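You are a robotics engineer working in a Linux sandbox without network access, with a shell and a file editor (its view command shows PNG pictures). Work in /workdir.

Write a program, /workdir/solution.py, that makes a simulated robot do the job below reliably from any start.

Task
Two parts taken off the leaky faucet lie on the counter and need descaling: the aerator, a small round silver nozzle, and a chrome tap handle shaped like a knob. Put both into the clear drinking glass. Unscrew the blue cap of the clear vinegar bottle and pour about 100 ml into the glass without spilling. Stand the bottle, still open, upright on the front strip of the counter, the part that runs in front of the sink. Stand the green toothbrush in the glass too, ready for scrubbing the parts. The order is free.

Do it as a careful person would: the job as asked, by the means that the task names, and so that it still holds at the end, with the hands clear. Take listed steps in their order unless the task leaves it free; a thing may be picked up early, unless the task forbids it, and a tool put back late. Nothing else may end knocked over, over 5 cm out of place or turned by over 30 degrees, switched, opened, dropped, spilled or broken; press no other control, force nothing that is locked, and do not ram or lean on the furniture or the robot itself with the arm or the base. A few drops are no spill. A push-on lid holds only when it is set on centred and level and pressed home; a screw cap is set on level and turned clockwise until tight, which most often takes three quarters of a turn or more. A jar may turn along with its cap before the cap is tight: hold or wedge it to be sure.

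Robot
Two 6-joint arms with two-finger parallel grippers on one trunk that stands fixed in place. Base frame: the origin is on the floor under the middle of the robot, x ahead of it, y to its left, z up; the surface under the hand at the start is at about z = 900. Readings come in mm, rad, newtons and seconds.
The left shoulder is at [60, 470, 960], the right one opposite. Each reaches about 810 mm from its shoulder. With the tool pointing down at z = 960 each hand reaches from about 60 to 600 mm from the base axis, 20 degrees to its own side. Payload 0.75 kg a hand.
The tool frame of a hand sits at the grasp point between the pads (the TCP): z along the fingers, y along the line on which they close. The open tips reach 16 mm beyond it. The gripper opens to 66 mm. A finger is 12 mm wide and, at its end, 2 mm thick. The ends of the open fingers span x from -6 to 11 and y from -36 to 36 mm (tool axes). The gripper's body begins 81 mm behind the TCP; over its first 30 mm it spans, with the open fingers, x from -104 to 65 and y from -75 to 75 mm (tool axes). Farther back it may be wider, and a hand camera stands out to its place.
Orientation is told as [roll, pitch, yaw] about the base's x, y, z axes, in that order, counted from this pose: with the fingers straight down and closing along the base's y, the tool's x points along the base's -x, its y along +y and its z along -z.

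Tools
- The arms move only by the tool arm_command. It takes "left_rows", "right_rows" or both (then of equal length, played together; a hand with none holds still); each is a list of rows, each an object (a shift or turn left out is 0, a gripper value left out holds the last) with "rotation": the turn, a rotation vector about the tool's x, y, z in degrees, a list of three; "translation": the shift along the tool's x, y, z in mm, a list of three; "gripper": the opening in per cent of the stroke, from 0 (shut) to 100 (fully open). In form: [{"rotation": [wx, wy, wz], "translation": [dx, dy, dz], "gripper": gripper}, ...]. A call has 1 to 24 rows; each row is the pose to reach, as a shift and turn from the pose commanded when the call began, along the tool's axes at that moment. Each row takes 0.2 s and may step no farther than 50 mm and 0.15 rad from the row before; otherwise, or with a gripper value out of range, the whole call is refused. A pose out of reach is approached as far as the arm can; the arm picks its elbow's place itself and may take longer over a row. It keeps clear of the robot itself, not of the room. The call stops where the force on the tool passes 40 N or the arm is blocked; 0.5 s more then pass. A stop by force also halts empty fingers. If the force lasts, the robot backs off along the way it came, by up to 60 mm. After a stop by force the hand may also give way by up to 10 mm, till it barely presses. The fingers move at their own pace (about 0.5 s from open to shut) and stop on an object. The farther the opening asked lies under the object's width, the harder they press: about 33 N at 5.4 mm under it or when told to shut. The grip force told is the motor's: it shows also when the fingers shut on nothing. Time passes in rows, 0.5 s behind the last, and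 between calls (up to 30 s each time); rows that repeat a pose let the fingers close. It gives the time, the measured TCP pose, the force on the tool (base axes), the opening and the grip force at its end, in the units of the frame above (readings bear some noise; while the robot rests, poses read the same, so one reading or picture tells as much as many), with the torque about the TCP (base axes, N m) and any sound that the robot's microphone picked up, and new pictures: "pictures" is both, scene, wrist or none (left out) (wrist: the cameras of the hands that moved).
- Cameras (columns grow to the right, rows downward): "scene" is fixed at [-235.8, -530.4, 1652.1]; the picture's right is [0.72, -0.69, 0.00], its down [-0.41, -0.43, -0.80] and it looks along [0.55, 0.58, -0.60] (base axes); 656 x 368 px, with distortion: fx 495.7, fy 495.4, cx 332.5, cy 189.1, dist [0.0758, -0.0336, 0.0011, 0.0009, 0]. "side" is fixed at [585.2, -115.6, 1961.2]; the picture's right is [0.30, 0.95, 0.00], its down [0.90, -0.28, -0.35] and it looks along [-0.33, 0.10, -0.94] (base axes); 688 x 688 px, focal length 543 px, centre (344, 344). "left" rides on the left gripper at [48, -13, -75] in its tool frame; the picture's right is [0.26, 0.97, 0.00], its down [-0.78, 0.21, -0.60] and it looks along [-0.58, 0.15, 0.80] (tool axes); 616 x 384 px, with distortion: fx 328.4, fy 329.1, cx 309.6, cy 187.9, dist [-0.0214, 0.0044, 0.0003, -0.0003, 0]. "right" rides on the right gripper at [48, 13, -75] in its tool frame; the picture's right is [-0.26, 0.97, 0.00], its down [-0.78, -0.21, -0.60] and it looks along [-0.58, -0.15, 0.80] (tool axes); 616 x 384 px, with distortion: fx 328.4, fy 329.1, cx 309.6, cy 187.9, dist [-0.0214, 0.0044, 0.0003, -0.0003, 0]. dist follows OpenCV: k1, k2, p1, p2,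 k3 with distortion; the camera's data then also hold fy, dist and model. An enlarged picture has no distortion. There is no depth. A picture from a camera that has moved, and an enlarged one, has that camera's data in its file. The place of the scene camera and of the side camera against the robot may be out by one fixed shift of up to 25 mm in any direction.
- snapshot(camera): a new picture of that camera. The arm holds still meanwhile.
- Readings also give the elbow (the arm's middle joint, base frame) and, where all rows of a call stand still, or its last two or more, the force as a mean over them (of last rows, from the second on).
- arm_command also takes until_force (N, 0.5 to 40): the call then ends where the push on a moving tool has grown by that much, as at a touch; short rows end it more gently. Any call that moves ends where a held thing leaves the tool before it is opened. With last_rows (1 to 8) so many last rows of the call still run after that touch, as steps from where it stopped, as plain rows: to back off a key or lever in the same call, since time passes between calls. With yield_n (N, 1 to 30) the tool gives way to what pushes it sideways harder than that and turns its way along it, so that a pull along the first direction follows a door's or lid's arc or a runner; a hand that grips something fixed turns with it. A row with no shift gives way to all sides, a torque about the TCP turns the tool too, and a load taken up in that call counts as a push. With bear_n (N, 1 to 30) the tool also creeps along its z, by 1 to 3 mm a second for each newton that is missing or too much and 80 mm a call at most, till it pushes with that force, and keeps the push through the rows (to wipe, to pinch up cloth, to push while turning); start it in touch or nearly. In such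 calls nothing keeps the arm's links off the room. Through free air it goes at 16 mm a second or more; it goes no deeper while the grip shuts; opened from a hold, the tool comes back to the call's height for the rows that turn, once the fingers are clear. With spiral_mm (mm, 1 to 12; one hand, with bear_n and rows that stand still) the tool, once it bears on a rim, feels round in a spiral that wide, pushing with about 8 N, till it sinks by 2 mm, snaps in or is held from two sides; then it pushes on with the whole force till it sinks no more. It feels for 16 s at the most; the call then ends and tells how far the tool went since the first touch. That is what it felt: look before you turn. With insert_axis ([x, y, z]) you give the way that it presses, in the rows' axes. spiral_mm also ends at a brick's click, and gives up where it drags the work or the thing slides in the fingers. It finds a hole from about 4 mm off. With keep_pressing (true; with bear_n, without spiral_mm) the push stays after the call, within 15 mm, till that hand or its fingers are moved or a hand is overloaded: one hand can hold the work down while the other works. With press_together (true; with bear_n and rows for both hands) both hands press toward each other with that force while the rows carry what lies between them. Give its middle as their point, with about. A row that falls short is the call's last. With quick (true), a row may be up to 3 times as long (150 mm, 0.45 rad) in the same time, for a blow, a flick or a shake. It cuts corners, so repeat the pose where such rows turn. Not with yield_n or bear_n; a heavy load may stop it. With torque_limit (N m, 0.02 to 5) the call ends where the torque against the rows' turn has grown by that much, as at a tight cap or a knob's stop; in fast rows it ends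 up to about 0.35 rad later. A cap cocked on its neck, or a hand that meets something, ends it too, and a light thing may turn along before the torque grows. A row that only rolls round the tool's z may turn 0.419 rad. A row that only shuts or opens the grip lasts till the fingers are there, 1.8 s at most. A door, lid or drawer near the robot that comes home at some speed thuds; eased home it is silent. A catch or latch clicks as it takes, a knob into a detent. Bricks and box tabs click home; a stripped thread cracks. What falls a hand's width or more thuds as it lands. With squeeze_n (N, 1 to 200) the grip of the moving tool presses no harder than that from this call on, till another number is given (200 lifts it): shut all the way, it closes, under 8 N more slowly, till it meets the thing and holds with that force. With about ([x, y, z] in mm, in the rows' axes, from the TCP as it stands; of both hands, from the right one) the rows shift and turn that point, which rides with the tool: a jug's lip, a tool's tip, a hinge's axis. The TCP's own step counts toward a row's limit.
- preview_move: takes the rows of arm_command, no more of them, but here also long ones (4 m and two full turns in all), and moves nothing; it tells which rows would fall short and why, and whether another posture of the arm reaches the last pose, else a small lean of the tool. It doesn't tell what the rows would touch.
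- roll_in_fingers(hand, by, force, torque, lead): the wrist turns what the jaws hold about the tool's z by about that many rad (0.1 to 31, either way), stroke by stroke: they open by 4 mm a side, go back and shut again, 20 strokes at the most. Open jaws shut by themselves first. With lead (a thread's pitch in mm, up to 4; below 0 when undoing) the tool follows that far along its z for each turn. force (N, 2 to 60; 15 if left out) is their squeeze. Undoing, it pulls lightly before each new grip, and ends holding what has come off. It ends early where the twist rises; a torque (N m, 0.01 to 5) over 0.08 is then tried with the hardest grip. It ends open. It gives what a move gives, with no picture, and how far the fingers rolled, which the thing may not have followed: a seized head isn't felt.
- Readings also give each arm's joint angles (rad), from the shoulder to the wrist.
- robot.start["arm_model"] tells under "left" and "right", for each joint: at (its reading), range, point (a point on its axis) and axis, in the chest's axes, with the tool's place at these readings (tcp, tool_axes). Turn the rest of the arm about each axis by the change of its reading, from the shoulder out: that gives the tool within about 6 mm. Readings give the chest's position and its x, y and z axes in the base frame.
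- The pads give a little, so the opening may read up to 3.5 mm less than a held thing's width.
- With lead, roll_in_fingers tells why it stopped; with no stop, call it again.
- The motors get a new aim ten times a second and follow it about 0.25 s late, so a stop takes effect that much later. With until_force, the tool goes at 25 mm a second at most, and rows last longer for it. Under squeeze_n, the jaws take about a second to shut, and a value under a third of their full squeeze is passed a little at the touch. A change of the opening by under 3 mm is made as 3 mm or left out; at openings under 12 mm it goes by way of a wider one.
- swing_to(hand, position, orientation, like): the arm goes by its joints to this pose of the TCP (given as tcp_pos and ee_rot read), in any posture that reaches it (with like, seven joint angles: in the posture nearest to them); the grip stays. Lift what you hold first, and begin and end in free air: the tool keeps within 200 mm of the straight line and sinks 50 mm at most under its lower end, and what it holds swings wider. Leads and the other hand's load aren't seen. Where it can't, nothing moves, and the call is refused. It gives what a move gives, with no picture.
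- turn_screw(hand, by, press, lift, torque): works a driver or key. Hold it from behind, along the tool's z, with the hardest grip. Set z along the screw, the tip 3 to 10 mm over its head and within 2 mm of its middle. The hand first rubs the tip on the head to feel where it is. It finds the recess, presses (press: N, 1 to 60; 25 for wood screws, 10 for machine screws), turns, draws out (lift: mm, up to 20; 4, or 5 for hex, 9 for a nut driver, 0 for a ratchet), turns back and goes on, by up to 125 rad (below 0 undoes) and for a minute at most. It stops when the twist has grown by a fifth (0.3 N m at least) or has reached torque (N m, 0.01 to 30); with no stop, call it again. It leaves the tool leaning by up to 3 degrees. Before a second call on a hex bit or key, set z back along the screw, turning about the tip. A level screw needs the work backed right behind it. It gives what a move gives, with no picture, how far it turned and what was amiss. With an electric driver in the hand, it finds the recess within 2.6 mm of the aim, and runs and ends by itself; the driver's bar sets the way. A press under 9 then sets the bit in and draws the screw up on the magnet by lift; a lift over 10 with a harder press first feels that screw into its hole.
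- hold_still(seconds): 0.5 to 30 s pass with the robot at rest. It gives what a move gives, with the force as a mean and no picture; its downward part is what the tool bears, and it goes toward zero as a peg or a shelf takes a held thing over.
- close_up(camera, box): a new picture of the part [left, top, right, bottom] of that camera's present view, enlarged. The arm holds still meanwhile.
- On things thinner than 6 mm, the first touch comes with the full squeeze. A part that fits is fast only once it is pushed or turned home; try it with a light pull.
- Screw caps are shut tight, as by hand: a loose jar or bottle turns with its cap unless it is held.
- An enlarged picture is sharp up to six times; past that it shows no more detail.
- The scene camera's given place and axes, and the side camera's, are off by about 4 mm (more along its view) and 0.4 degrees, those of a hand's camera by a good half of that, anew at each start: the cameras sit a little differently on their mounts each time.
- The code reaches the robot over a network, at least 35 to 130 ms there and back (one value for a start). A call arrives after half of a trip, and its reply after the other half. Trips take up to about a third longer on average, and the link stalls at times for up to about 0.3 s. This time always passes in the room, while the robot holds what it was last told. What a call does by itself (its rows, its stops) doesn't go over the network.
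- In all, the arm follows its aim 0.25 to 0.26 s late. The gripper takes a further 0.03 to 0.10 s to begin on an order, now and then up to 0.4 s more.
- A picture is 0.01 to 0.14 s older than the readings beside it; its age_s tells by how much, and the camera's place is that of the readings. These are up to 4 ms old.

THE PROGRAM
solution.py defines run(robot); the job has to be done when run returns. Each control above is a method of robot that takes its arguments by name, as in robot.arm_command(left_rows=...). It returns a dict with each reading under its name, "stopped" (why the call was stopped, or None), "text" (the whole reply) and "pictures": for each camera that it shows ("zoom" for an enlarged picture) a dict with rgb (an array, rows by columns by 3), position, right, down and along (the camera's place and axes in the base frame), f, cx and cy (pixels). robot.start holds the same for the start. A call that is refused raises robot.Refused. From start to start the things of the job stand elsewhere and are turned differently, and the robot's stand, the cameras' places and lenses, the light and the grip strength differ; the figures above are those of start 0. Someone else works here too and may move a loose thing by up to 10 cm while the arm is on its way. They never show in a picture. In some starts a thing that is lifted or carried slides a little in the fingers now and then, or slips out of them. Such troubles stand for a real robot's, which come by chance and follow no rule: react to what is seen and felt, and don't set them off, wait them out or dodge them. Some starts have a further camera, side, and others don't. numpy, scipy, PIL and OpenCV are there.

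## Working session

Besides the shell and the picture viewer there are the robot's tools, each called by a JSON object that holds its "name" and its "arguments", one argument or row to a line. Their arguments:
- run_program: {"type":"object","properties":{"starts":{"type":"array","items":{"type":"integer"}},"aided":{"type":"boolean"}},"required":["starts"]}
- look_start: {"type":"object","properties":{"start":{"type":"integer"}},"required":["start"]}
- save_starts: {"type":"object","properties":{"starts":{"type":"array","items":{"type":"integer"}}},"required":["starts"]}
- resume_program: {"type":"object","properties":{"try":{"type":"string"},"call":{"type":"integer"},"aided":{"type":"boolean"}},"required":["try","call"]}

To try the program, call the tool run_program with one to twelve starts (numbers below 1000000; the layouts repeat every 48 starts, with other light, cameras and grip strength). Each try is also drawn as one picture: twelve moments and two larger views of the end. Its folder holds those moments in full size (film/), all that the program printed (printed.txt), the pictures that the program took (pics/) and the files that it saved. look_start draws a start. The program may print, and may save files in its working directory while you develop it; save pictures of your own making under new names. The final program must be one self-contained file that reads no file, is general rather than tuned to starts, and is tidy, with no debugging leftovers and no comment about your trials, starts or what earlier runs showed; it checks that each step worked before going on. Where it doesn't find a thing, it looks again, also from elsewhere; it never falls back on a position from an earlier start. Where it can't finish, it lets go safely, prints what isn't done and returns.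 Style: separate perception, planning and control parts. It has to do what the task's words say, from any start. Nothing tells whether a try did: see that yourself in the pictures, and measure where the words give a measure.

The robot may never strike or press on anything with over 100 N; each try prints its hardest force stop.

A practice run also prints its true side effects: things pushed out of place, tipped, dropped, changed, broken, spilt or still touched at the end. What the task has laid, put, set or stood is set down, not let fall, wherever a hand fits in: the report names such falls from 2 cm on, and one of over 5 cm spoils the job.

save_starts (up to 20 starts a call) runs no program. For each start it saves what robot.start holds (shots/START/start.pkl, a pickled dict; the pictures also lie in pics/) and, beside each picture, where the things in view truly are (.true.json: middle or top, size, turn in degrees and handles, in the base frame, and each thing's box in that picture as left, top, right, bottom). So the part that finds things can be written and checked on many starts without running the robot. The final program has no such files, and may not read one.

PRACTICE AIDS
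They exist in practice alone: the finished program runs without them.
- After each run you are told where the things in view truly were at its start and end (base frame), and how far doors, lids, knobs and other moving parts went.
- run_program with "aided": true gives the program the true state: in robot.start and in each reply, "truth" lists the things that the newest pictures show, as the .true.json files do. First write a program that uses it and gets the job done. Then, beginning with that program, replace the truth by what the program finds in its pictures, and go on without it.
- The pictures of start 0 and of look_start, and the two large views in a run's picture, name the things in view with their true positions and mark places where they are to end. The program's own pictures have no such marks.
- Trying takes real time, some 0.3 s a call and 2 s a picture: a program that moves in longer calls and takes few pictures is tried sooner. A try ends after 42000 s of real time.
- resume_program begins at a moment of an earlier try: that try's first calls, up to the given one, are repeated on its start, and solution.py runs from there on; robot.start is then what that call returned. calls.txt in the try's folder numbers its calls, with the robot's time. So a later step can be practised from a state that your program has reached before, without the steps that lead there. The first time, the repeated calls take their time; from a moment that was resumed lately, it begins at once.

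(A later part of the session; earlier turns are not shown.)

```bash
cd /workdir; cat src/b_view.py; cat devrun.py tracer.py lg pics.py ed.py forces.py
```

```text
# ======================================================================================
# Perception
# ======================================================================================

def disc(radius):
    return cv2.getStructuringElement(cv2.MORPH_ELLIPSE, (2 * int(radius) + 1,) * 2)


def blur(image, sigma):
    return cv2.GaussianBlur(image, (0, 0), sigma)


class Camera:
    """A hand camera; `skew` is the turn and shift by which it sits off its given mount."""

    def __init__(self, chain, picture, q):
        self.chain = chain
        self.skew = np.zeros(6)
        self.white = np.full(3, 180.0)      # the counter's colour as this camera sees it
        self.lens = Lens(self, picture, q)

    def pose(self, q, mount=None, errors=None):
        errors = np.r_[self.chain.error, self.skew] if errors is None else errors
        mount = self.lens.mount if mount is None else mount
        return self.chain.tool(q, errors[:12]) @ shift(errors[15:]) @ turn(errors[12:15]) @ mount


class Lens:
    """How a picture maps points in the camera's axes to pixels, and where it sits on the tool."""

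    def __init__(self, camera, picture, q):
        given = shift(picture["position"])
        given[:3, :3] = np.c_[picture["right"], picture["down"], picture["along"]]
        self.mount = inv(camera.chain.as_read(q)) @ given
        self.focal = np.array([picture["f"], picture.get("fy", picture["f"])])
        self.centre = np.array([picture["cx"], picture["cy"]])
        self.dist = np.array(picture.get("dist", np.zeros(5)), float)
        self.size = np.array(picture["rgb"].shape[1::-1])

    def pixels(self, points):
        depth = np.maximum(points[..., 2], 0.3 * norm(points))
        x, y = points[..., 0] / depth, points[..., 1] / depth
        k1, k2, p1, p2, k3 = self.dist
        r = x * x + y * y
        bulge = 1 + r * (k1 + r * (k2 + r * k3))
        bent = [x * bulge + 2 * p1 * x * y + p2 * (r + 2 * x * x), y * bulge + p1 * (r + 2 * y * y) + 2 * p2 * x * y]
        return np.stack(bent, -1) * self.focal + self.centre

    def rays(self, pixels):
        flat = ((pixels - self.centre) / self.focal).reshape(-1, 1, 2)
        flat = cv2.undistortPoints(flat, np.eye(3), self.dist).reshape(np.shape(pixels))
        return np.concatenate([flat, np.ones_like(flat[..., :1])], -1)


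class View:
    """A picture with the pose that the present calibration gives it."""

    def __init__(self, camera, picture, q):
        self.camera, self.q, self.rgb = camera, q, picture["rgb"]
        self.lens = Lens(camera, picture, q)

    def pose(self, errors=None):
        return self.camera.pose(self.q, self.lens.mount, errors)

    @property
    def eye(self):
        return place(self.pose())

    def project(self, points, errors=None):
        pose = self.pose(errors)
        return self.lens.pixels((points - place(pose)) @ pose[:3, :3])

    def rays(self, pixels):
        return self.lens.rays(pixels) @ self.pose()[:3, :3].T

    def on_level(self, pixels, z):
        rays = self.rays(pixels)
        return self.eye + rays * ((z - self.eye[2]) / rays[..., 2:])

    def scale(self, point):
        """Pixels per mm at that point."""
        pose = self.pose()
        return self.lens.focal[0] / max((point - place(pose)) @ pose[:3, 2], 30)

    def sample(self, image, points):
        """The image's values at an array (rows x columns x 3) of points; 0 outside the picture."""
        return cv2.remap(image, self.project(points).astype(np.float32), None, cv2.INTER_LINEAR)

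    @cached_property
    def tone(self):
        """The colours relative to the counter's."""
        return (self.rgb / self.camera.white).astype(np.float32)

    @cached_property
    def grey(self):
        return self.tone.mean(2)

    def tint(self, channel):
        """How far one colour channel stands out over the other two."""
        tone = blur(self.tone, 0.6)
        return (tone[..., channel] - np.delete(tone, channel, 2).max(2)) / (tone[..., channel] + 0.1)

    @cached_property
    def clear(self):
        """1 where the picture shows the counter or things on it, 0 on the robot, the floor and the walls."""
        dark = (self.grey < 0.5) & (self.tint(2) < 0.25) & (self.tint(1) < 0.15)
        dark = np.pad(cv2.morphologyEx(dark.astype(np.uint8), cv2.MORPH_OPEN, disc(3)), 1, constant_values=1)
        labels = cv2.connectedComponents(dark)[1]
        return 1 - cv2.dilate((labels == labels[0, 0]).astype(np.uint8), disc(2))[1:-1, 1:-1].astype(np.float32)

    @cached_property
    def odd(self):
        """How far each pixel's colour is off that of the plain counter around it, as a share."""
        small = cv2.resize(self.tone, None, fx=0.25, fy=0.25, interpolation=cv2.INTER_AREA)
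        clear = cv2.resize(self.clear, small.shape[1::-1], interpolation=cv2.INTER_AREA) > 0.99
        ray = self.rays(self.lens.size / 2)
        sigma = 7 * self.lens.focal[0] * max(-ray[2], 0.4) / (self.eye[2] - COUNTER)
        plain = np.ones_like(small)
        for limit in (0.35, 0.15, 0.08):
            weight = (clear & (abs(small / plain - 1).max(2) < limit)).astype(np.float32)[..., None]
            plain = (blur(small * weight, sigma) + 0.01 * plain) / (blur(weight, sigma)[..., None] + 0.01)
        return abs(blur(self.tone, 0.6) / cv2.resize(plain, self.grey.shape[::-1]) - 1).max(2)

    def past(self, outlines):
        """`clear`, less what lies behind the bodies with these outline points."""
        clear = self.clear.copy()
        for points in outlines:
            if ((points - self.eye) @ self.pose()[:3, 2]).min() > 20:
                cv2.fillConvexPoly(clear, cv2.convexHull(self.project(points).astype(np.int32)), 0)
        return clear
import sys; sys.path.insert(0,'/workdir')
from spy import *; import importlib.util
def instrument(*a):
    ns={}; exec(open('/workdir/tracer.py').read(),ns); return ns['instrument'](*a)
def go(robot,old=None,upto=0,extra=''):
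    r=Spy(robot,load(old) if old else None,upto); ns=module(extra=open('/workdir/'+extra).read() if extra else ''); out=open('log.txt','w'); instrument(ns,out,r)
    said=[]; ns['print']=lambda t:(said.append(t),ns['say']('PRINT',t))
    try: ns['run'](r)
    except End: pass
    except Exception: traceback.print_exc(file=out); print(traceback.format_exc()[-600:])
    finally: r.save(); print(' | '.join([t.replace('Setback: ','')[:70] for t in said[:-1]][:4]+[str(len(said))]+said[-1:]))
    return ns
"""dev: wraps the program's methods so that they log"""
import functools,time,numpy as np
def instrument(ns,out,spy=None):
    depth=[0]
    def say(*a): print(' '*depth[0]+' '.join(map(str,a)),file=out,flush=True)
    ns['say']=say
    def short(x):
        if isinstance(x,np.ndarray):
            if x.shape==(4,4): return 'P%s'%x[:3,3].round(0).astype(int).tolist()
            if x.shape==(6,): return 'q%s'%np.degrees(x).round().astype(int).tolist()
            if x.size<=4: return str(x.round(2).tolist())
            return 'arr'
        if isinstance(x,(float,np.floating)): return '%.3g'%x
        if hasattr(x,'hand') and isinstance(x.hand,str): return x.hand[0].upper()
        if isinstance(x,(tuple,list)): return '('+' '.join(map(short,x[:4]))+')'
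        if isinstance(x,(str,int,bool,np.bool_)) or x is None: return str(x)
        return ''
    def wrap(f,name,enter,after=None):
        @functools.wraps(f)
        def g(*a,**k):
            head=name+' '+' '.join(filter(None,map(short,a)))
            if enter: say('#%d'%(spy.calls if spy else 0),head)
            depth[0]+=1
            try: r=f(*a,**k)
            except Exception as e:
                depth[0]-=1; say('!!',name,type(e).__name__,e); raise
            depth[0]-=1
            if not enter: say('#%d'%(spy.calls if spy else 0),head,'->',short(r) if r is not None else '',after(*a) if after else '')
            return r
        return g
    def patch(cls,names,enter,after=None):
        for n in names.split():
            if n not in ns[cls].__dict__: continue
            raw=ns[cls].__dict__[n]; st=isinstance(raw,staticmethod)
            g=wrap(raw.__func__ if st else raw,n,enter,after); setattr(ns[cls],n,staticmethod(g) if st else g)
    patch('Job','survey look_over search take put bring uncap leave pour drop stand_brush recover bout line_up offer_brush clear_hands withdraw',True)
    patch('Job','comes_off probe watch',False)
    patch('Arm','follow swing trim grip sink',False,lambda a,*r:'t=%.0f miss %s w=%.1f'%(a.clock,a.miss.round(1).tolist(),a.width))
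    patch('Scene','find refine',False,lambda s,k,*r:short(s.things.get(k))+(' yaw %.0f'%np.degrees(ns['azimuth'](s.things[k][:3,0])) if k in s.things else ''))
    patch('Pour','dose bout right',True)
    patch('Pour','look',False,lambda p:'tilt %.1f true %.1f t=%.1f'%(np.degrees(p.tilt),np.degrees(np.arccos((p.arm.pose@p.arm.held.pose)[2,2])),p.arm.clock))
    for n in('fit_blue','find_ring','liquid_in','fit_brush','area_in'): ns[n]=wrap(ns[n],n,False)
#!/bin/bash
# lg RUN [from-pattern] [to-pattern] : compact log
f=$(ls -d /workdir/runs/$1* | head -1)/log.txt
sed -n "/${2:-survey}/,/${3:-NOEND}/p" $f | grep -v "#[0-9]* \(swing\|trim\|follow\|grip\|sink\|look_over\|bring\|line_up\|dose\|right\)" | python3 -c "
import sys,re
o=[];p=[];last='';ring=''
for l in sys.stdin:
    l=l.rstrip()
    m=re.search(r'liquid_in .*-> \((\S+) (\S+)\)',l)
    if m: last='%.0f/%.0f'%(float(m[1]),1000*float(m[2])); continue
    m=re.search(r'find_ring .* (\S+)\)',l)
    if m: ring=' ring '+m[1]; continue
    m=re.search(r'look .*tilt (\S+)',l)
    if m: p.append(m[1]+':'+last); continue
    if p: print('   ',' '.join(p[-12:])); p=[]
    print(l.replace(' yaw 0','').replace('(   ) ','').replace(' arr','')[:130]+ring); ring=''
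if p: print('   ',' '.join(p[-12:]))"
"""pics.py RUN cols H call call ... : sheet of the pictures taken at those calls (log numbering)"""
import sys; from spy import *; from sheet import *
run=sorted(glob.glob('/workdir/runs/'+sys.argv[1]+'*'))[0].split('/')[-1]; L=load(run)
have=[i for i,e in enumerate(L) if e['name'] in('snapshot','close_up') and not isinstance(e['reply'],str)]
ns=[]
for a in sys.argv[4:]:
    if ':' in a: lo,hi,*st=a.split(':'); ns+=[i for i in have if int(lo)<=i<=int(hi or 1e9)][::int(st[0]) if st else 1]
    else: ns.append(min(have,key=lambda i:abs(i-int(a))))
sheet([text(list(L[n]['reply']['pictures'].values())[0]['rgb'],n,26,s=.9) for n in ns],int(sys.argv[2]),H=int(sys.argv[3]))
def edit(p,*pairs):
    s=open(p).read()
    for a,b in pairs:
        assert s.count(a)==1,(p,a,s.count(a)); s=s.replace(a,b)
    open(p,'w').write(s)
def swap(p,a,b,new):
    s=open(p).read(); assert s.count(a)==1,(a,s.count(a)); i=s.index(a); j=s.index(b,i) if b else len(s); open(p,'w').write(s[:i]+new+s[j:])
from spy import *
def show(run,lo,hi,h):
    L=load(run); print(run)
    for i in range(lo,hi):
        e=L[i]; r=e['reply']
        if isinstance(r,str): print(i,r); continue
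        if h+'_wrist_force' in r and e['name'] not in('snapshot','close_up'): print(i,e['name'][:5],len(e['args'].get(h+'_rows',[])),np.array(r[h+'_tcp_pos']),'F',np.array(r[h+'_wrist_force']),'M',np.round(r[h+'_moment'],2),(r['stopped'] or '')[:22])
if __name__=='__main__':
    show('029_start41',66,84,'right'); show('029_start23',74,82,'right'); show('029_start5',72,78,'right')
    print(load('029_start41')[74]['reply']['text'])
```

```bash
cd /workdir; cat src/c_find.py
```

```text
class Sheet:
    """A level grid of points, onto which pictures are laid to see things at their true size."""

    def __init__(self, low, high, z, step):
        self.low, self.step = np.array([*low[:2], z], float), step
        x, y = np.meshgrid(np.arange(low[0], high[0], step), np.arange(low[1], high[1], step), indexing="ij")
        self.points = np.dstack([x, y, np.full_like(x, z)])

    @classmethod
    def around(cls, middle, half, z, step):
        return cls(middle[:2] - half, middle[:2] + half + step / 2, z, step)

    def point(self, index):
        return self.low + self.step * np.array([*index, 0])

    def mean(self, image, inner, outer):
        """The image's mean over a ring around each point."""
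        span = np.arange(-int(outer / self.step) - 1, int(outer / self.step) + 2) * self.step
        radius = np.hypot(*np.meshgrid(span, span))
        ring = np.clip(np.minimum(outer - radius, radius - inner if inner else outer) / self.step + 0.5, 0, 1)
        return cv2.filter2D(image, -1, ring / ring.sum(), borderType=cv2.BORDER_CONSTANT)

    def peaks(self, score, least, spacing=25, most=4):
        """(point, score) of the highest local maxima."""
        top = np.argwhere((score > least) & (score == ndimage.maximum_filter(score, 2 * int(spacing / self.step) + 1)))
        found = []
        for i, j in sorted(top, key=lambda index: -score[tuple(index)])[:most]:
            patch = np.pad(score, 1, mode="edge")[i:i + 3, j:j + 3]
            offset = [(v[2] - v[0]) / max(4 * v[1] - 2 * v[0] - 2 * v[2], 1e-9) for v in (patch[:, 1], patch[1])]
            found.append((self.point(np.add([i, j], offset)), float(score[i, j])))
        return found


Sighting = namedtuple("Sighting", "view pixel score")
ZONE = np.array([(200.0, -560.0), (770.0, 640.0)])      # the part of the counter that the arms can work on
THINGS = ("bottle", "glass", "toothbrush", "aerator", "knob")
LEVEL = {"bottle": COUNTER + CAP_MIDDLE, "open bottle": COUNTER + COLLAR, "glass": RIM, "toothbrush": COUNTER + 7,
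         "aerator": COUNTER + 5, "knob": COUNTER + 46}


def inside(point, zone):
    return ((point[..., :2] > zone[0]) & (point[..., :2] < zone[1])).all(-1)


def patches(view, mask, z):
    """Each whole, unhidden patch of the mask: its middle pixel, its area and its outline laid on level z."""
    count, labels, stats, middles = cv2.connectedComponentsWithStats(ndimage.binary_fill_holes(mask).astype(np.uint8))
    blocked = set(labels[cv2.erode(view.clear, disc(1)) < 0.5])
    for label in range(1, count):
        if stats[label, 4] < 20 or view.rays(middles[label])[2] > -0.3:
            continue
        pixels = np.argwhere(labels == label)[:, ::-1].astype(float)
        if (pixels < 1).any() or (pixels > view.lens.size - 2).any():
            continue
        points = view.on_level(pixels, z)
        drop = (view.eye[2] - z) / view.lens.focal[0]
        areas = drop ** 2 / abs(view.rays(pixels)[:, 2]) ** 3
        yield points, areas, label in blocked


def spread(points, areas):
    """Middle, length, width and long axis of the rectangle that has the points' second moments."""
    middle = np.average(points, 0, areas)
    variances, axes = np.linalg.eigh(np.cov(points[:, :2].T, aweights=areas))
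    width, length = np.sqrt(12 * np.maximum(variances, 0))
    return middle, length, width, np.array([*axes[:, 1], 0])


def find_blue(level, radius, height, view, zone):
    """The places where a blue cylinder of that size stands out at that level."""
    for points, areas, blocked in patches(view, view.tint(2) > 0.2, level):
        middle, length, width, _ = spread(points, areas)
        slant = norm((view.eye - middle)[:2]) / (view.eye - middle)[2]
        share = areas.sum() / (np.pi * radius ** 2 + 2 * radius * height * slant)
        if inside(middle, zone) and 0.75 < share < 1.25 and 23 < width < 34 and slant < 2 and not blocked:
            yield middle, 1.0


def green_grips(view, zone):
    """Middle and direction of each patch that looks like the toothbrush's green grip."""
    for points, areas, blocked in patches(view, view.tint(1) > 0.13, LEVEL["toothbrush"]):
        middle, length, width, axis = spread(points, areas)
        if inside(middle, zone) and 57 < length < 80 and 8 < width < 26 and not blocked:
            yield middle, axis


def find_grips(view, zone):
    return [(middle, 1.0) for middle, _ in green_grips(view, zone)]


def find_rims(view, zone):
    sheet = Sheet(zone[0] - 40, zone[1] + 40, RIM, 1.25)
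    clear = view.sample(view.clear, sheet.points)
    grey = view.sample(view.grey, sheet.points)
    closed = cv2.morphologyEx(grey, cv2.MORPH_CLOSE, disc(3))
    line = np.clip((closed - grey) / (closed + 0.05), 0, 0.3) * clear
    score = np.max([sheet.mean(line, radius - 1.2, radius + 1.2) for radius in (33.6, 34.6, 35.6)], 0)
    return sheet.peaks((score - sheet.mean(line, 38, 44)) / 0.2, 0.35)


FINDERS = {"bottle": partial(find_blue, LEVEL["bottle"], 16, 20.5), "open bottle": partial(find_blue, LEVEL["open bottle"], 15, 4),
           "glass": find_rims, "toothbrush": find_grips}


def fuse(views, sheet, outlines):
    """How odd each point of the sheet looks on average, and the weight of the views that show it."""
    total, weights = np.zeros((2, *sheet.points.shape[:2]), np.float32)
    for view in views:
        steep = unit(view.eye - sheet.points)[..., 2].astype(np.float32)
        weight = view.sample(view.past(outlines), sheet.points) * np.clip(steep, 0, 1) ** 2
        total += weight * view.sample(np.clip(view.odd - 0.06, 0, 0.3) / 0.3, sheet.points)
        weights += weight
    return total / (weights + 0.1), weights


def find_parts(views, kind, zone, outlines, step=1.5):
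    """(point, score) of the places that look like the aerator or the knob's top."""
    inner, gap, outer = {"aerator": (12.5, 16, 26), "knob": (15, 23, 36)}[kind]
    sheet = Sheet(zone[0] - outer, zone[1] + outer, LEVEL[kind], step)
    odd, weights = fuse(views, sheet, outlines)
    shown = np.minimum(weights / 0.3, 1)
    around = sheet.mean(odd * shown, gap, outer) / np.maximum(sheet.mean(shown, gap, outer), 0.3)
    score = blur(sheet.mean(odd, 0, inner) - 1.3 * around, 1.5 / step)
    return [(point, value) for point, value in sheet.peaks(score, 0.1, most=8) if inside(point, zone)]


def fin_direction(views, top, outlines):
    """The azimuth in which the knob's pointer stands out from its top."""
    angles, radii = np.meshgrid(np.arange(72) * deg(5), np.arange(19.0, 28), indexing="ij")
    points = top + heading(angles) * radii[..., None]
    total, weights = np.zeros((2, 72))
    for view in views:
        tone = view.sample(blur(view.tone, max(0.5, view.scale(top))), points)
        ridge = abs(2 * tone - np.roll(tone, 4, 0) - np.roll(tone, -4, 0)).max(2)
        shown = ndimage.minimum_filter1d(view.sample(view.past(outlines), points).min(1), 11, mode="wrap")
        weight = shown * unit(view.eye - top)[2] ** 4
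        total += weight * np.minimum(ridge, 0.6).mean(1)
        weights += weight
    return deg(5) * ndimage.gaussian_filter1d(total / (weights + 0.3), 1.5, mode="wrap").argmax()


def brush_direction(seen, grip, outlines):
    """The azimuth from the toothbrush's green grip to its head."""
    axes = [axis for s in seen for _, axis in green_grips(s.view, grip[:2] + [[-8], [8]])]
    angle = np.angle(np.exp(2j * azimuth(np.array(axes))).sum()) / 2
    reach, across = np.meshgrid(np.arange(66.0, 130, 2), np.arange(-24.0, 25, 2), indexing="ij")
    strength = []
    for toward in (angle, angle + np.pi):
        points = grip + heading(toward) * reach[..., None] + heading(toward + np.pi / 2) * across[..., None]
        odd = sum(s.view.sample(np.minimum(s.view.odd, 0.3) * s.view.past(outlines), points) for s in seen)
        strength.append(odd[abs(across) < 9].mean() - odd[abs(across) > 15].mean())
    return angle + np.pi * (strength[1] > strength[0])


def find_edge(views):
    """The x of the counter's front edge."""
    sheet = Sheet((150, -450), (560, 450), COUNTER, 3.0)
    bright = sum(view.sample((view.grey > 0.6) * view.clear, sheet.points) for view in views)
    rise = np.diff(np.median(bright, 1))
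    return sheet.points[ndimage.gaussian_filter1d(rise, 1).argmax(), 0, 0] - 1.5


def find_sink(views, edge):
    """The y of the middle of the sink's basin, which is darker than its rim."""
    sheet = Sheet((edge + 345, -700), (edge + 460, 700), COUNTER, 4.0)
    greys = np.ma.array([view.sample(view.grey, sheet.points) for view in views],
                        mask=[view.sample(view.clear, sheet.points) < 0.99 for view in views])
    across = np.ma.median(greys, (0, 1)).filled(1)
    apart = abs(np.arange(-75, 76) * sheet.step)
    score = np.correlate(np.minimum(across, 1), (apart > 260) * 1.0 - (apart > 210) * (apart < 252), "valid")
    return sheet.points[0, 75 + score.argmax(), 1]


def find_clutter(views, edge, outlines):
    """Points (n x 3) of whatever else stands on the counter: no view sees plain counter through them."""
    found, solid = [], True
    masks = [(view, view.past(outlines), cv2.erode((view.odd < 0.13).astype(np.float32), disc(1))) for view in views]
    for z in COUNTER + np.arange(5, 90, 10):
        sheet = Sheet((edge + 10, ZONE[0, 1]), ZONE[1] + 60, z, 8.0)
        shown = sum(view.sample(clear, sheet.points) for view, clear, _ in masks)
        free = sum(view.sample(clear * plain, sheet.points) for view, clear, plain in masks)
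        solid = (shown > 2.5) & (free < np.maximum(0.9, 0.1 * shown)) & solid
        found.append(sheet.points[solid & (ndimage.uniform_filter(solid * 9.0, 3) > 3.5)])
        solid = ndimage.binary_dilation(solid)
    return np.vstack(found)


def find_ring(view, guess, reach, inner, outer):
    """Middle and score of the level pattern of concentric edges, within reach of the guess."""
    sheet = Sheet.around(guess, reach + outer + 2, guess[2], outer / 40)
    grey = view.sample(blur(view.grey, max(0.5, 0.6 * view.scale(guess) * sheet.step)), sheet.points)
    along, across = np.gradient(blur(grey, 0.7))
    slope = (along + 1j * across) * cv2.erode(view.sample(view.clear, sheet.points), disc(3))
    edges = slope ** 2 / (abs(slope) ** 2 + 0.02 ** 2)
    offsets = np.add.outer(np.arange(-40, 41), 1j * np.arange(-40, 41)) * sheet.step
    ring = np.exp(2j * np.angle(offsets)) * (abs(offsets) >= inner) * (abs(offsets) <= outer)
    ring /= abs(ring).sum()
    score = sum(cv2.filter2D(part(edges).copy(), -1, part(ring).copy()) for part in (np.real, np.imag))
    return (sheet.peaks(score * (norm(sheet.points - guess) < reach), 0, most=1) or [(guess, 0.0)])[0]


def fit_blue(view, points, steady=30.0):
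    """The shift that lays the outline of a convex blue body (given as points) on the picture's, and the share that fits."""
    blue = blur(np.clip(view.tint(2), 0, 0.35), 1.0)
    middle = points.mean(0)
    size = cv2.contourArea(cv2.convexHull(view.project(points).astype(np.float32)))
    count, _, stats, middles = cv2.connectedComponentsWithStats(ndimage.binary_fill_holes(blue > 0.15).astype(np.uint8))
    blobs = [middles[i] for i in range(1, count) if stats[i, 2] * stats[i, 3] > 0.3 * size and stats[i, 4] < 3 * size]
    if not blobs:
        return np.zeros(3), 0.0
    ray = unit(view.rays(min(blobs, key=lambda pixel: norm(pixel - view.project(middle)))))
    moved, pixel = view.eye + ray * norm(middle - view.eye) - middle, view.scale(middle)
    for reach in (7.0, 4.0, 2.0, 1.2):
        hull = cv2.convexHull(view.project(points + moved).astype(np.float32))[:, 0]
        hull = np.vstack([hull, hull[:1]])
        run = np.r_[0, np.cumsum(norm(np.diff(hull, axis=0)))]
        line = np.stack([np.interp(np.arange(90) * run[-1] / 90, run, column) for column in hull.T], -1)
        normals = unit(np.roll(line, -1, 0) - np.roll(line, 1, 0))[:, ::-1] * [1, -1]
        normals *= np.sign(((line - line.mean(0)) * normals).sum())
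        probes = line[:, None] + normals[:, None] * np.linspace(-1, 1, 41)[:, None] * max(reach * pixel, 4)
        profiles = cv2.remap(blue, probes.astype(np.float32), None, cv2.INTER_LINEAR, borderMode=cv2.BORDER_REPLICATE)
        steepest = ndimage.gaussian_filter1d(profiles, 1.5, axis=1, order=1).argmin(1)
        good = (np.ptp(profiles, axis=1) > 0.12) & (steepest % 40 > 0)
        extents = (probes[np.arange(90), steepest] * normals).sum(1)[good]

        def misses(x):
            return np.r_[((view.project(points + x) @ normals[good].T).max(0) - extents) / pixel, x @ ray / steady]

        fit = least_squares(misses, moved, loss="cauchy", f_scale=reach / 4, max_nfev=12)
        moved = fit.x
    return moved, (abs(fit.fun[:-1]) < 0.6).sum() / 90


def fit_brush(view, tool, held):
    """The toothbrush's pose in the tool's frame, as it has slid and swivelled between the pads, and how well that fits."""
    brush = tool @ held
    across = unit(np.cross(brush[:3, 0], place(brush) - view.eye)) @ brush[:3, :3]
    along, aside = grid(np.arange(-46.0, 47, 4), [-10, -3, 0, 3, 10])
    within, middle = abs(along) < 36, abs(aside) < 5
    weights = sum(share * part / part.sum() for share, part in ((1, within & middle), (-0.5, within & ~middle), (-0.5, ~within & middle)))
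    points = np.c_[along, 0 * along, 0 * along + TAIL[0, 2]] + aside[:, None] * across
    green = blur(np.clip(view.tint(1) / 0.2, 0, 1), 1.2 * view.scale(place(brush)))
    slide, swivel, offset = grid(np.arange(-30, 31, 1.5), deg(np.arange(-60, 61, 1.0)), np.arange(-9, 10, 1.5))
    helds = shift(PAD) @ spin(1, swivel) @ shift(-PAD) @ held @ shift(np.outer(slide, [1, 0, 0]) + np.outer(offset, across))
    scores = np.concatenate([view.sample(green, carry(tool @ batch, points)) @ weights for batch in np.array_split(helds, 16)])
    index = np.argmax(scores - abs(slide) / 600 - abs(swivel) / 6 - abs(offset) / 200)
    return helds[index], scores[index]


def area_in(view, mask, glass, height):
    """The area (square mm) of the mask that is seen in the glass, up to that height."""
    points = carry(glass, SHAPES["glass"][SHAPES["glass"][:, 2] <= height])
    region = cv2.fillConvexPoly(np.zeros(mask.shape, np.uint8), cv2.convexHull(view.project(points).astype(np.int32)), 1)
    return (mask * region).sum() / view.scale(points.mean(0)) ** 2


def changes(view, before):
    """Where the picture differs from an earlier one of the same view."""
    change = blur(np.log((view.grey + 0.05) / (before.grey + 0.05)), 1.5)
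    return abs(change - np.median(change)) > 0.15


def liquid_in(view, glass):
    """The ml in the glass, and how distinct the edge of the surface is: it is darker and bluer than the counter."""
    levels = np.arange(GLASS_FLOOR - 2, RIM - 25, 0.5)
    radii = np.interp(levels - COUNTER, *GLASS.T) - GLASS_WALL
    tone = np.log(blur(view.tone, max(0.5, 0.4 * view.scale(place(glass)))) + 0.05)
    tinge = tone[..., 2] - tone[..., 0] - 0.3 * tone.mean(2)
    steps = []
    for side in (1, -1):
        around = side * heading(azimuth(place(glass) - view.eye) + deg(np.arange(-56, 57, 4)))
        wall = view.sample(tinge, place(glass) + UP * (levels - COUNTER)[:, None, None] + around * radii[:, None, None])
        steps.append(np.median(-side * ndimage.gaussian_filter1d(wall, 3.5, axis=0, order=1, mode="nearest"), 1) * 9)
    both = np.sqrt(np.prod(ndimage.gaussian_filter1d(np.maximum(steps, 0), 3, axis=1), 0))
    volumes = np.cumsum(np.pi * radii ** 2 * 0.5 * (levels > GLASS_FLOOR)) / 1000
    return volumes[both.argmax()], both.max()


def sightings(views, kind, zone=ZONE):
    return [Sighting(view, view.project(point), score) for view in views for point, score in FINDERS[kind](view, zone)]


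def agree(seen, z, tolerance):
    """The place on level z that most views agree on, with their sightings."""
    if not seen:
        return None, []
    points = np.array([s.view.on_level(s.pixel, z) for s in seen])
    best = (0, None, [])
    for middle in points:
        for _ in range(2):
            apart = norm(points - middle)
            nearest = {id(seen[i].view): i for i in np.argsort(-apart) if apart[i] < tolerance}
            members = list(nearest.values())
            middle = np.median(points[members], 0)
        support = sum(seen[i].score for i in members)
        if support > best[0]:
            best = (support, middle, [seen[i] for i in members])
    return best[1:]


def fingertips(views):
    """Pixels of the open fingers' outer corners, from pictures with differing backgrounds."""
    bright = blur(np.percentile([view.grey for view in views], 85, axis=0).astype(np.float32), 0.5)
    lens, found = views[0].lens, []
    guesses = lens.pixels(carry(inv(lens.mount), TIPS))
    for guess, other in zip(guesses, guesses[::-1]):
        x, y = np.meshgrid(*(np.arange(-22, 22, 0.2) + guess[:, None]))
        patch = cv2.remap(bright, x.astype(np.float32), y.astype(np.float32), cv2.INTER_LINEAR)
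        finger = patch < np.percentile(patch, [10, 90]).mean()
        labels = ndimage.label(finger)[0]
        finger = labels == np.bincount(labels[finger]).argmax()
        corner = np.c_[x[finger], y[finger]]
        toward = unit(other - guess)
        found.append(corner[np.argmax(corner @ (toward + np.array([toward[1], -toward[0]]) * np.sign(toward[0]) * 1.3))])
    return np.array(found)


TIPS = np.array([(8.25, 33.1, 16.0), (8.25, -33.1, 16.0)])
ERROR_SPREAD = np.r_[deg([0.35, 0.55, 0.35, 2.2, 1.6, 2.4, 0.4, 0.6, 0.6]), 4, 3, 3, deg([0.2, 0.2, 0.2]), 2, 2, 2]
ERROR_FREE = deg([(-15, 10, 85, 0, 85, 0), (15, 10, 85, 0, 85, 0), (0, 40, 55, 0, 85, 0), (0, 10, 55, 0, 115, 0)])


def calibrate(cameras, tips, marks):
    """Fit the arms' and cameras' errors so that all sightings of each mark (point, sightings, noise) meet.

    The errors are taken to be small where the hand points down in front of its shoulder (ERROR_FREE).
    """
    tables = []
    for camera in cameras:
        own = [(index, s, noise) for index, (_, seen, noise) in enumerate(marks) for s in seen if s.view.camera is camera]
        tables.append([np.array(column) for column in zip(*[
            (index, s.view.q, s.view.lens.mount, s.view.lens.rays(s.pixel)[:2], noise) for index, s, noise in own])])
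    start = np.array([point for point, _, _ in marks])
    count = len(ERROR_SPREAD) * len(cameras)

    def unpack(x):
        return x[:count].reshape(len(cameras), -1) * ERROR_SPREAD, start + np.pad(x[count:].reshape(-1, 2), ((0, 0), (0, 1)))

    def residuals(x, softness):
        errors, points = unpack(x)
        misses, priors = [], [x[:count]]
        for camera, error, table, tip in zip(cameras, errors, tables, tips):
            priors.append(place(camera.chain.tool(ERROR_FREE, error) - camera.chain.as_read(ERROR_FREE)).ravel() / 3.5)
            mount = shift(error[15:]) @ turn(error[12:15]) @ camera.lens.mount
            misses.append((camera.lens.pixels(carry(inv(mount), TIPS)) - tip) / 1.5)
            if table:
                index, q, mounts, flat, noise = table
                local = carry(inv(camera.pose(q, mounts, error)), points[index, None])[:, 0]
                misses.append((local[:, :2] / local[:, 2:] - flat) * camera.lens.focal / noise[:, None])
        misses = np.vstack(misses)
        size = norm(misses)[:, None] / softness + 1e-9
        return np.r_[(misses * np.sqrt(np.log1p(size ** 2)) / size).ravel(), np.concatenate(priors)]

    x = np.r_[np.ravel([np.r_[camera.chain.error, camera.skew] / ERROR_SPREAD for camera in cameras]), np.zeros(2 * len(marks))]
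    for softness in (20.0, 6.0, 2.0):
        x = least_squares(residuals, x, args=(softness,), max_nfev=12, ftol=1e-3).x
    errors, points = unpack(x)
    for camera, error in zip(cameras, errors):
        camera.chain.error, camera.skew = error[:12], error[12:]
    return points


BLUE_TOP = lathe(np.array([(200.5, 16.0), (220, 16.0), (CAP_TOP, 15.0)]), 48)
BLUE_COLLAR = lathe(np.array([(COLLAR - 1, 15.0), (COLLAR + 2, 15.0)]), 48)
RINGS = {"glass": (RIM, 32.5, 36.5), "knob": (COUNTER + 47, 8, 17), "aerator": (COUNTER + 10, 9, 13.5)}


def near(point, reach):
    return point[:2] + [[-reach], [reach]]


class Scene:
    """What is known of the counter and of the things that stand on it."""

    def __init__(self):
        self.things = {}
        self.clutter = np.empty((0, 3))
        self.edge = self.sink = None
        self.capped = True

    def points(self, but=()):
        return [carry(pose, SHAPES[kind]) for kind, pose in self.things.items() if kind not in but]

    def outlines(self, but=()):
        return [(points[:, None] + 6 * heading(np.arange(4) * np.pi / 2)).reshape(-1, 3) for points in self.points(but)]

    def looks(self, kind):
        return "open bottle" if kind == "bottle" and not self.capped else kind

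    def landmark(self, kind):
        """The point of the thing that a close look is aimed at."""
        return place(self.things[kind]) * [1, 1, 0] + UP * LEVEL[self.looks(kind)]

    def learn(self, cameras, views):
        """Calibrate the arms on a survey's pictures, and map the counter."""
        tips = []
        for camera in cameras:
            own = [view for view in views if view.camera is camera]
            colours = np.concatenate([view.rgb[::4, ::4].reshape(-1, 3) for view in own])
            camera.white = np.median(colours[colours.sum(1) >= np.percentile(colours.sum(1), 75)], 0)
            tips.append(fingertips(own))
        seen = {kind: sightings(views, kind) for kind in THINGS if kind in FINDERS}
        for tolerance in (45, 8):
            marks = [(*agree(seen[kind], LEVEL[kind], tolerance), 0.3) for kind in seen]
            marks = [mark for mark in marks if len(mark[1]) > 2]
            if len(marks) < 2:
                raise Setback("too few things are in view")
            calibrate(cameras, tips, marks)
        self.edge = find_edge(views)
        self.sink = find_sink(views, self.edge)
        for kind in THINGS:
            self.find(kind, views)
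        clutter = find_clutter(views, self.edge, self.outlines())
        self.clutter = clutter[cKDTree(np.vstack(self.points())[:, :2]).query(clutter[:, :2])[0] > 25]

    def find(self, kind, views, zone=ZONE):
        """Look for the thing in these pictures; tells whether it was found."""
        others, toward = self.outlines(but=[kind]), 0.0
        if kind in FINDERS:
            looks = self.looks(kind)
            point, seen = agree(sightings(views, looks, zone), LEVEL[looks], 10)
            if len(seen) < 2:
                return False
            if kind == "toothbrush":
                toward = brush_direction(seen, point, others)
        else:
            strip = np.clip(zone, (self.edge + 5, self.sink - 420), (self.edge + 320, self.sink + 420))
            point, score = max(find_parts(views, kind, strip, others), key=lambda peak: peak[1], default=(None, 0))
            if score < 0.25:
                return False
            if kind == "knob":
                toward = fin_direction(views, point, others)
        self.things[kind] = standing(point, toward)
        return True

    def refine(self, kind, view):
        """Correct the thing's place by a close picture of it; tells whether it is still about there."""
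        pose = self.things[kind]
        if kind == "bottle":
            moved, share = fit_blue(view, carry(pose, BLUE_TOP if self.capped else BLUE_COLLAR))
            found, pose = share > 0.4 and abs(moved[2]) < 15, standing(place(pose) + moved)
        elif kind == "toothbrush":
            grips = list(green_grips(view, near(place(pose), 25)))
            found = bool(grips) and abs(grips[0][1] @ pose[:3, 0]) > 0.97
            if found:
                pose = standing(grips[0][0], azimuth(grips[0][1] * (grips[0][1] @ pose[:3, 0])))
        else:
            z, inner, outer = RINGS[kind]
            point, score = find_ring(view, place(pose) + UP * (z - COUNTER), 22, inner, outer)
            found, pose = score > 0.15, standing(point, azimuth(pose[:3, 0]))
        if found:
            self.things[kind] = pose
        return found
```

```bash
cd /workdir; ls runs | tail -12; ./lg 029_start41 | head -60; python forces.py
```

```text
025_start0
026_start0
027_start0
028_start0
028_start1
028_start5
029_start19
029_start2
029_start23
029_start3
029_start41
029_start5
#0 survey
 #58 find bottle -> True P[611, 21, 900]
 #58 find glass -> True P[643, -177, 900]
 #58 find toothbrush -> True P[558, 314, 900] yaw -167
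 #58 find aerator -> True P[490, -342, 900]
 #58 find knob -> True P[509, -285, 900] yaw -20
#58 uncap
 #58 take bottle
   #64 fit_blue -> ([2.16, -0.26, 1.08] 0.711)
  #64 refine bottle -> True P[613, 21, 900]
   #66 fit_blue -> ([-0.06, 0.17, 1.27] 0.756)
  #66 refine bottle -> True P[613, 21, 900]
 !! follow Setback the right arm stopped: stopped in row 2 (right hand): the force on the tool passed its limit at 40 N (the readi
!! uncap Setback the right arm stopped: stopped in row 2 (right hand): the force on the tool passed its limit at 40 N (the reading
#74 recover
#77 uncap
 !! follow Setback the right arm stopped: stopped in row 2 (right hand): the force on the tool passed its limit at 40 N (the readi
!! uncap Setback the right arm stopped: stopped in row 2 (right hand): the force on the tool passed its limit at 40 N (the reading
#78 recover
#81 uncap
 !! follow Setback the right arm stopped: stopped in row 2 (right hand): the force on the tool passed its limit at 40 N (the readi
!! uncap Setback the right arm stopped: stopped in row 2 (right hand): the force on the tool passed its limit at 40 N (the reading
#82 recover
#85 uncap
 !! follow Setback the right arm stopped: stopped in row 2 (right hand): the force on the tool passed its limit at 40 N (the readi
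!! uncap Setback the right arm stopped: stopped in row 2 (right hand): the force on the tool passed its limit at 40 N (the reading
#86 recover
#89 clear_hands
 #89 leave bottle
  #89 put R P[669, -337, 1020]
   !! follow Setback the right arm stopped: stopped in row 2 (right hand): the force on the tool passed its limit at 40 N (the rea
  !! put Setback the right arm stopped: stopped in row 2 (right hand): the force on the tool passed its limit at 40 N (the reading
 !! leave Setback the right arm stopped: stopped in row 2 (right hand): the force on the tool passed its limit at 40 N (the readin
 #90 recover
 #92 leave bottle
  #92 put R P[669, -337, 1020]
   !! follow Setback the right arm stopped: stopped in row 3 (right hand): the force on the tool passed its limit at 40 N (the rea
  !! put Setback the right arm stopped: stopped in row 3 (right hand): the force on the tool passed its limit at 40 N (the reading
 !! leave Setback the right arm stopped: stopped in row 3 (right hand): the force on the tool passed its limit at 40 N (the readin
 #93 recover
 #95 leave bottle
  #95 put R P[669, -337, 1020]
   !! follow Setback the right arm stopped: stopped in row 3 (right hand): the force on the tool passed its limit at 40 N (the rea
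  !! put Setback the right arm stopped: stopped in row 3 (right hand): the force on the tool passed its limit at 40 N (the reading
 !! leave Setback the right arm stopped: stopped in row 3 (right hand): the force on the tool passed its limit at 40 N (the readin
 #96 recover
 #99 leave bottle
  #99 put R P[669, -337, 1020]
   !! follow Setback the right arm stopped: stopped in row 2 (right hand): the force on the tool passed its limit at 40 N (the rea
  !! put Setback the right arm stopped: stopped in row 2 (right hand): the force on the tool passed its limit at 40 N (the reading
 !! leave Setback the right arm stopped: stopped in row 2 (right hand): the force on the tool passed its limit at 40 N (the readin
 #100 recover
#102 leave cap
#102 pour
!! pour Setback the bottle is still shut
#102 recover
#104 pour
!! pour Setback the bottle is still shut
#104 recover
#106 pour
029_start41
67 arm_c 6 [ 632.8   17.2 1087.2] F [-21.3 -19.1  -4.2] M [ 0.2 -0.3 -0. ] 
68 arm_c 2 [ 634.7   18.5 1088.4] F [-11.5 -11.5   0.9] M [-0.1  0.1  0. ] 
69 arm_c 2 [ 633.7   17.1 1083.6] F [25.3 21.7  0.1] M [-0.2  0.4  0. ] 
70 arm_c 2 [ 632.9   16.8 1087.4] F [-2.3 -2.5 -9.2] M [ 0.2 -0.3 -0. ] 
71 arm_c 12 [ 634.2   16.6 1021.2] F [2.8 3.8 6.2] M [-0.2  0.4 -0. ] 
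72 arm_c 2 [ 634.9   15.6 1021.3] F [-3.2 -2.7  5.3] M [-0.3  0.5  0. ] 
73 arm_c 6 [ 636.7   18.8 1026.8] F [ 18.6  13.4 -20.5] M [ 0.3 -0.4  0. ] 
74 arm_c 21 [ 631.    22.  1025.3] F [-21. -19.  -3.] M [ 0.1 -0.2  0.1] stopped in row 2 (righ
75 hold_ 0 [ 633.2   20.  1023.7] F [-19.5 -15.4  -3. ] M [ 0.3 -0.3 -0.1] 
76 hold_ 0 [ 633.4   20.1 1023.8] F [-17.8 -12.7  -3.5] M [ 0.3 -0.3 -0. ] 
77 arm_c 5 [ 635.4   23.  1037.5] F [ 22.9  18.1 -22.4] M [ 0.2 -0.4  0. ] 
78 arm_c 21 [ 633.1   23.8 1031.2] F [-22.2 -18.8  -5. ] M [ 0.2 -0.3  0. ] stopped in row 2 (righ
79 hold_ 0 [ 633.6   23.3 1031.3] F [-13.6 -10.2  -3.7] M [ 0.1 -0.1 -0. ] 
80 hold_ 0 [ 633.9   23.4 1031.5] F [-12.8  -8.3  -2.6] M [ 0.1 -0.1 -0. ] 
81 arm_c 5 [ 634.5   27.5 1047.8] F [ 21.9  17.8 -21.1] M [ 0.3 -0.3 -0.1] 
82 arm_c 21 [ 632.3   28.9 1040.7] F [-22.2 -14.7  -6.9] M [ 0.3 -0.3 -0. ] stopped in row 2 (righ
83 hold_ 0 [ 633.3   27.4 1041.6] F [-21.7 -13.4  -5.8] M [ 0.3 -0.3 -0.1] 
029_start23
74 arm_c 2 [ 372.7  226.4 1085.7] F [18.  33.9  0.7] M [-0.2 -0.   0. ] 
75 arm_c 12 [ 373.5  226.2 1019.3] F [2.9 6.8 5.9] M [-0.5  0.2  0.1] 
76 arm_c 2 [ 372.6  226.2 1017.8] F [-4.5 -6.4  3.3] M [ 0.2 -0.1 -0. ] 
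77 arm_c 6 [ 373.6  229.5 1025.1] F [  7.3  18.2 -21. ] M [ 0.5 -0.2 -0. ] 
78 arm_c 12 [ 369.6  228.5 1024.6] F [-14.8 -30.7  -3.4] M [ 0.4 -0.2 -0. ] stopped in row 2 (righ
79 hold_ 0 [ 370.6  228.8 1022.9] F [-14.1 -28.1  -2.6] M [ 0.5 -0.1  0. ] 
80 hold_ 0 [ 370.8  228.9 1023.1] F [-13.7 -25.8  -1.2] M [ 0.4 -0.1  0. ] 
81 arm_c 5 [ 371.1  232.2 1038. ] F [  8.6  21.9 -20. ] M [ 0.5 -0.1  0. ] 
029_start5
72 arm_c 2 [ 369.   175.6 1078.8] F [10.  20.3 -4.6] M [ 0.4 -0.1  0. ] 
73 arm_c 2 [ 367.2  175.9 1079.9] F [10.  22.8 -1.8] M [-0.4  0.2 -0.1] 
74 arm_c 12 [ 368.7  175.  1015.6] F [2.1 1.9 4.7] M [-0.4  0.1  0. ] 
75 arm_c 2 [ 368.8  174.8 1014.9] F [-1.7 -3.9  4.7] M [-0.2  0.1 -0. ] 
76 arm_c 6 [ 368.9  175.6 1050.3] F [ -0.3   2.6 -14.2] M [ 0.5 -0.2 -0. ] 
77 arm_c 8 [ 215.5  132.3 1036.6] F [ 6.1 17.4 -8.7] M [ 0.5 -0.2  0. ] 
clock: 104.7
left_tcp_pos: [347.4, 453.5, 1372.1]
left_ee_rot: [-0.168, 0.925, 2.492]
left_wrist_force: [-1.0, -0.1, -2.9]
left_moment: [0.02, -0.09, 0.02]
left_grip_width: 66.0
left_gripper_force: 0.2
left_joint angles: [-0.351, -0.34, 0.0, 1.049, 0.613, 1.655, 2.532]
left_elbow: [19.2, 455.0, 1262.9]
right_tcp_pos: [631.0, 22.0, 1025.3]
right_ee_rot: [0.888, -1.494, -0.192]
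right_wrist_force: [-21.0, -19.0, -3.0]
right_moment: [0.11, -0.18, 0.06]
right_grip_width: 53.4
right_gripper_force: 32.6
right_joint angles: [0.716, 0.85, 0.0, 0.984, 0.082, -0.215, -0.021]
right_elbow: [260.1, -296.1, 1113.0]
right joints allow a turn about the tool's z of: [3.142, -3.142]
chest position: [-0.0, -0.1, 960.1]
chest axes: [[1.0, 0.0, -0.0001], [0.0, 1.0, 0.0], [0.0001, 0.0, 1.0]]
stops so far: 1, the hardest at 40 N
stopped in row 2 (right hand): the force on the tool passed its limit at 40 N (the readings are from after the stop); the commanded pose is now the measured one
```

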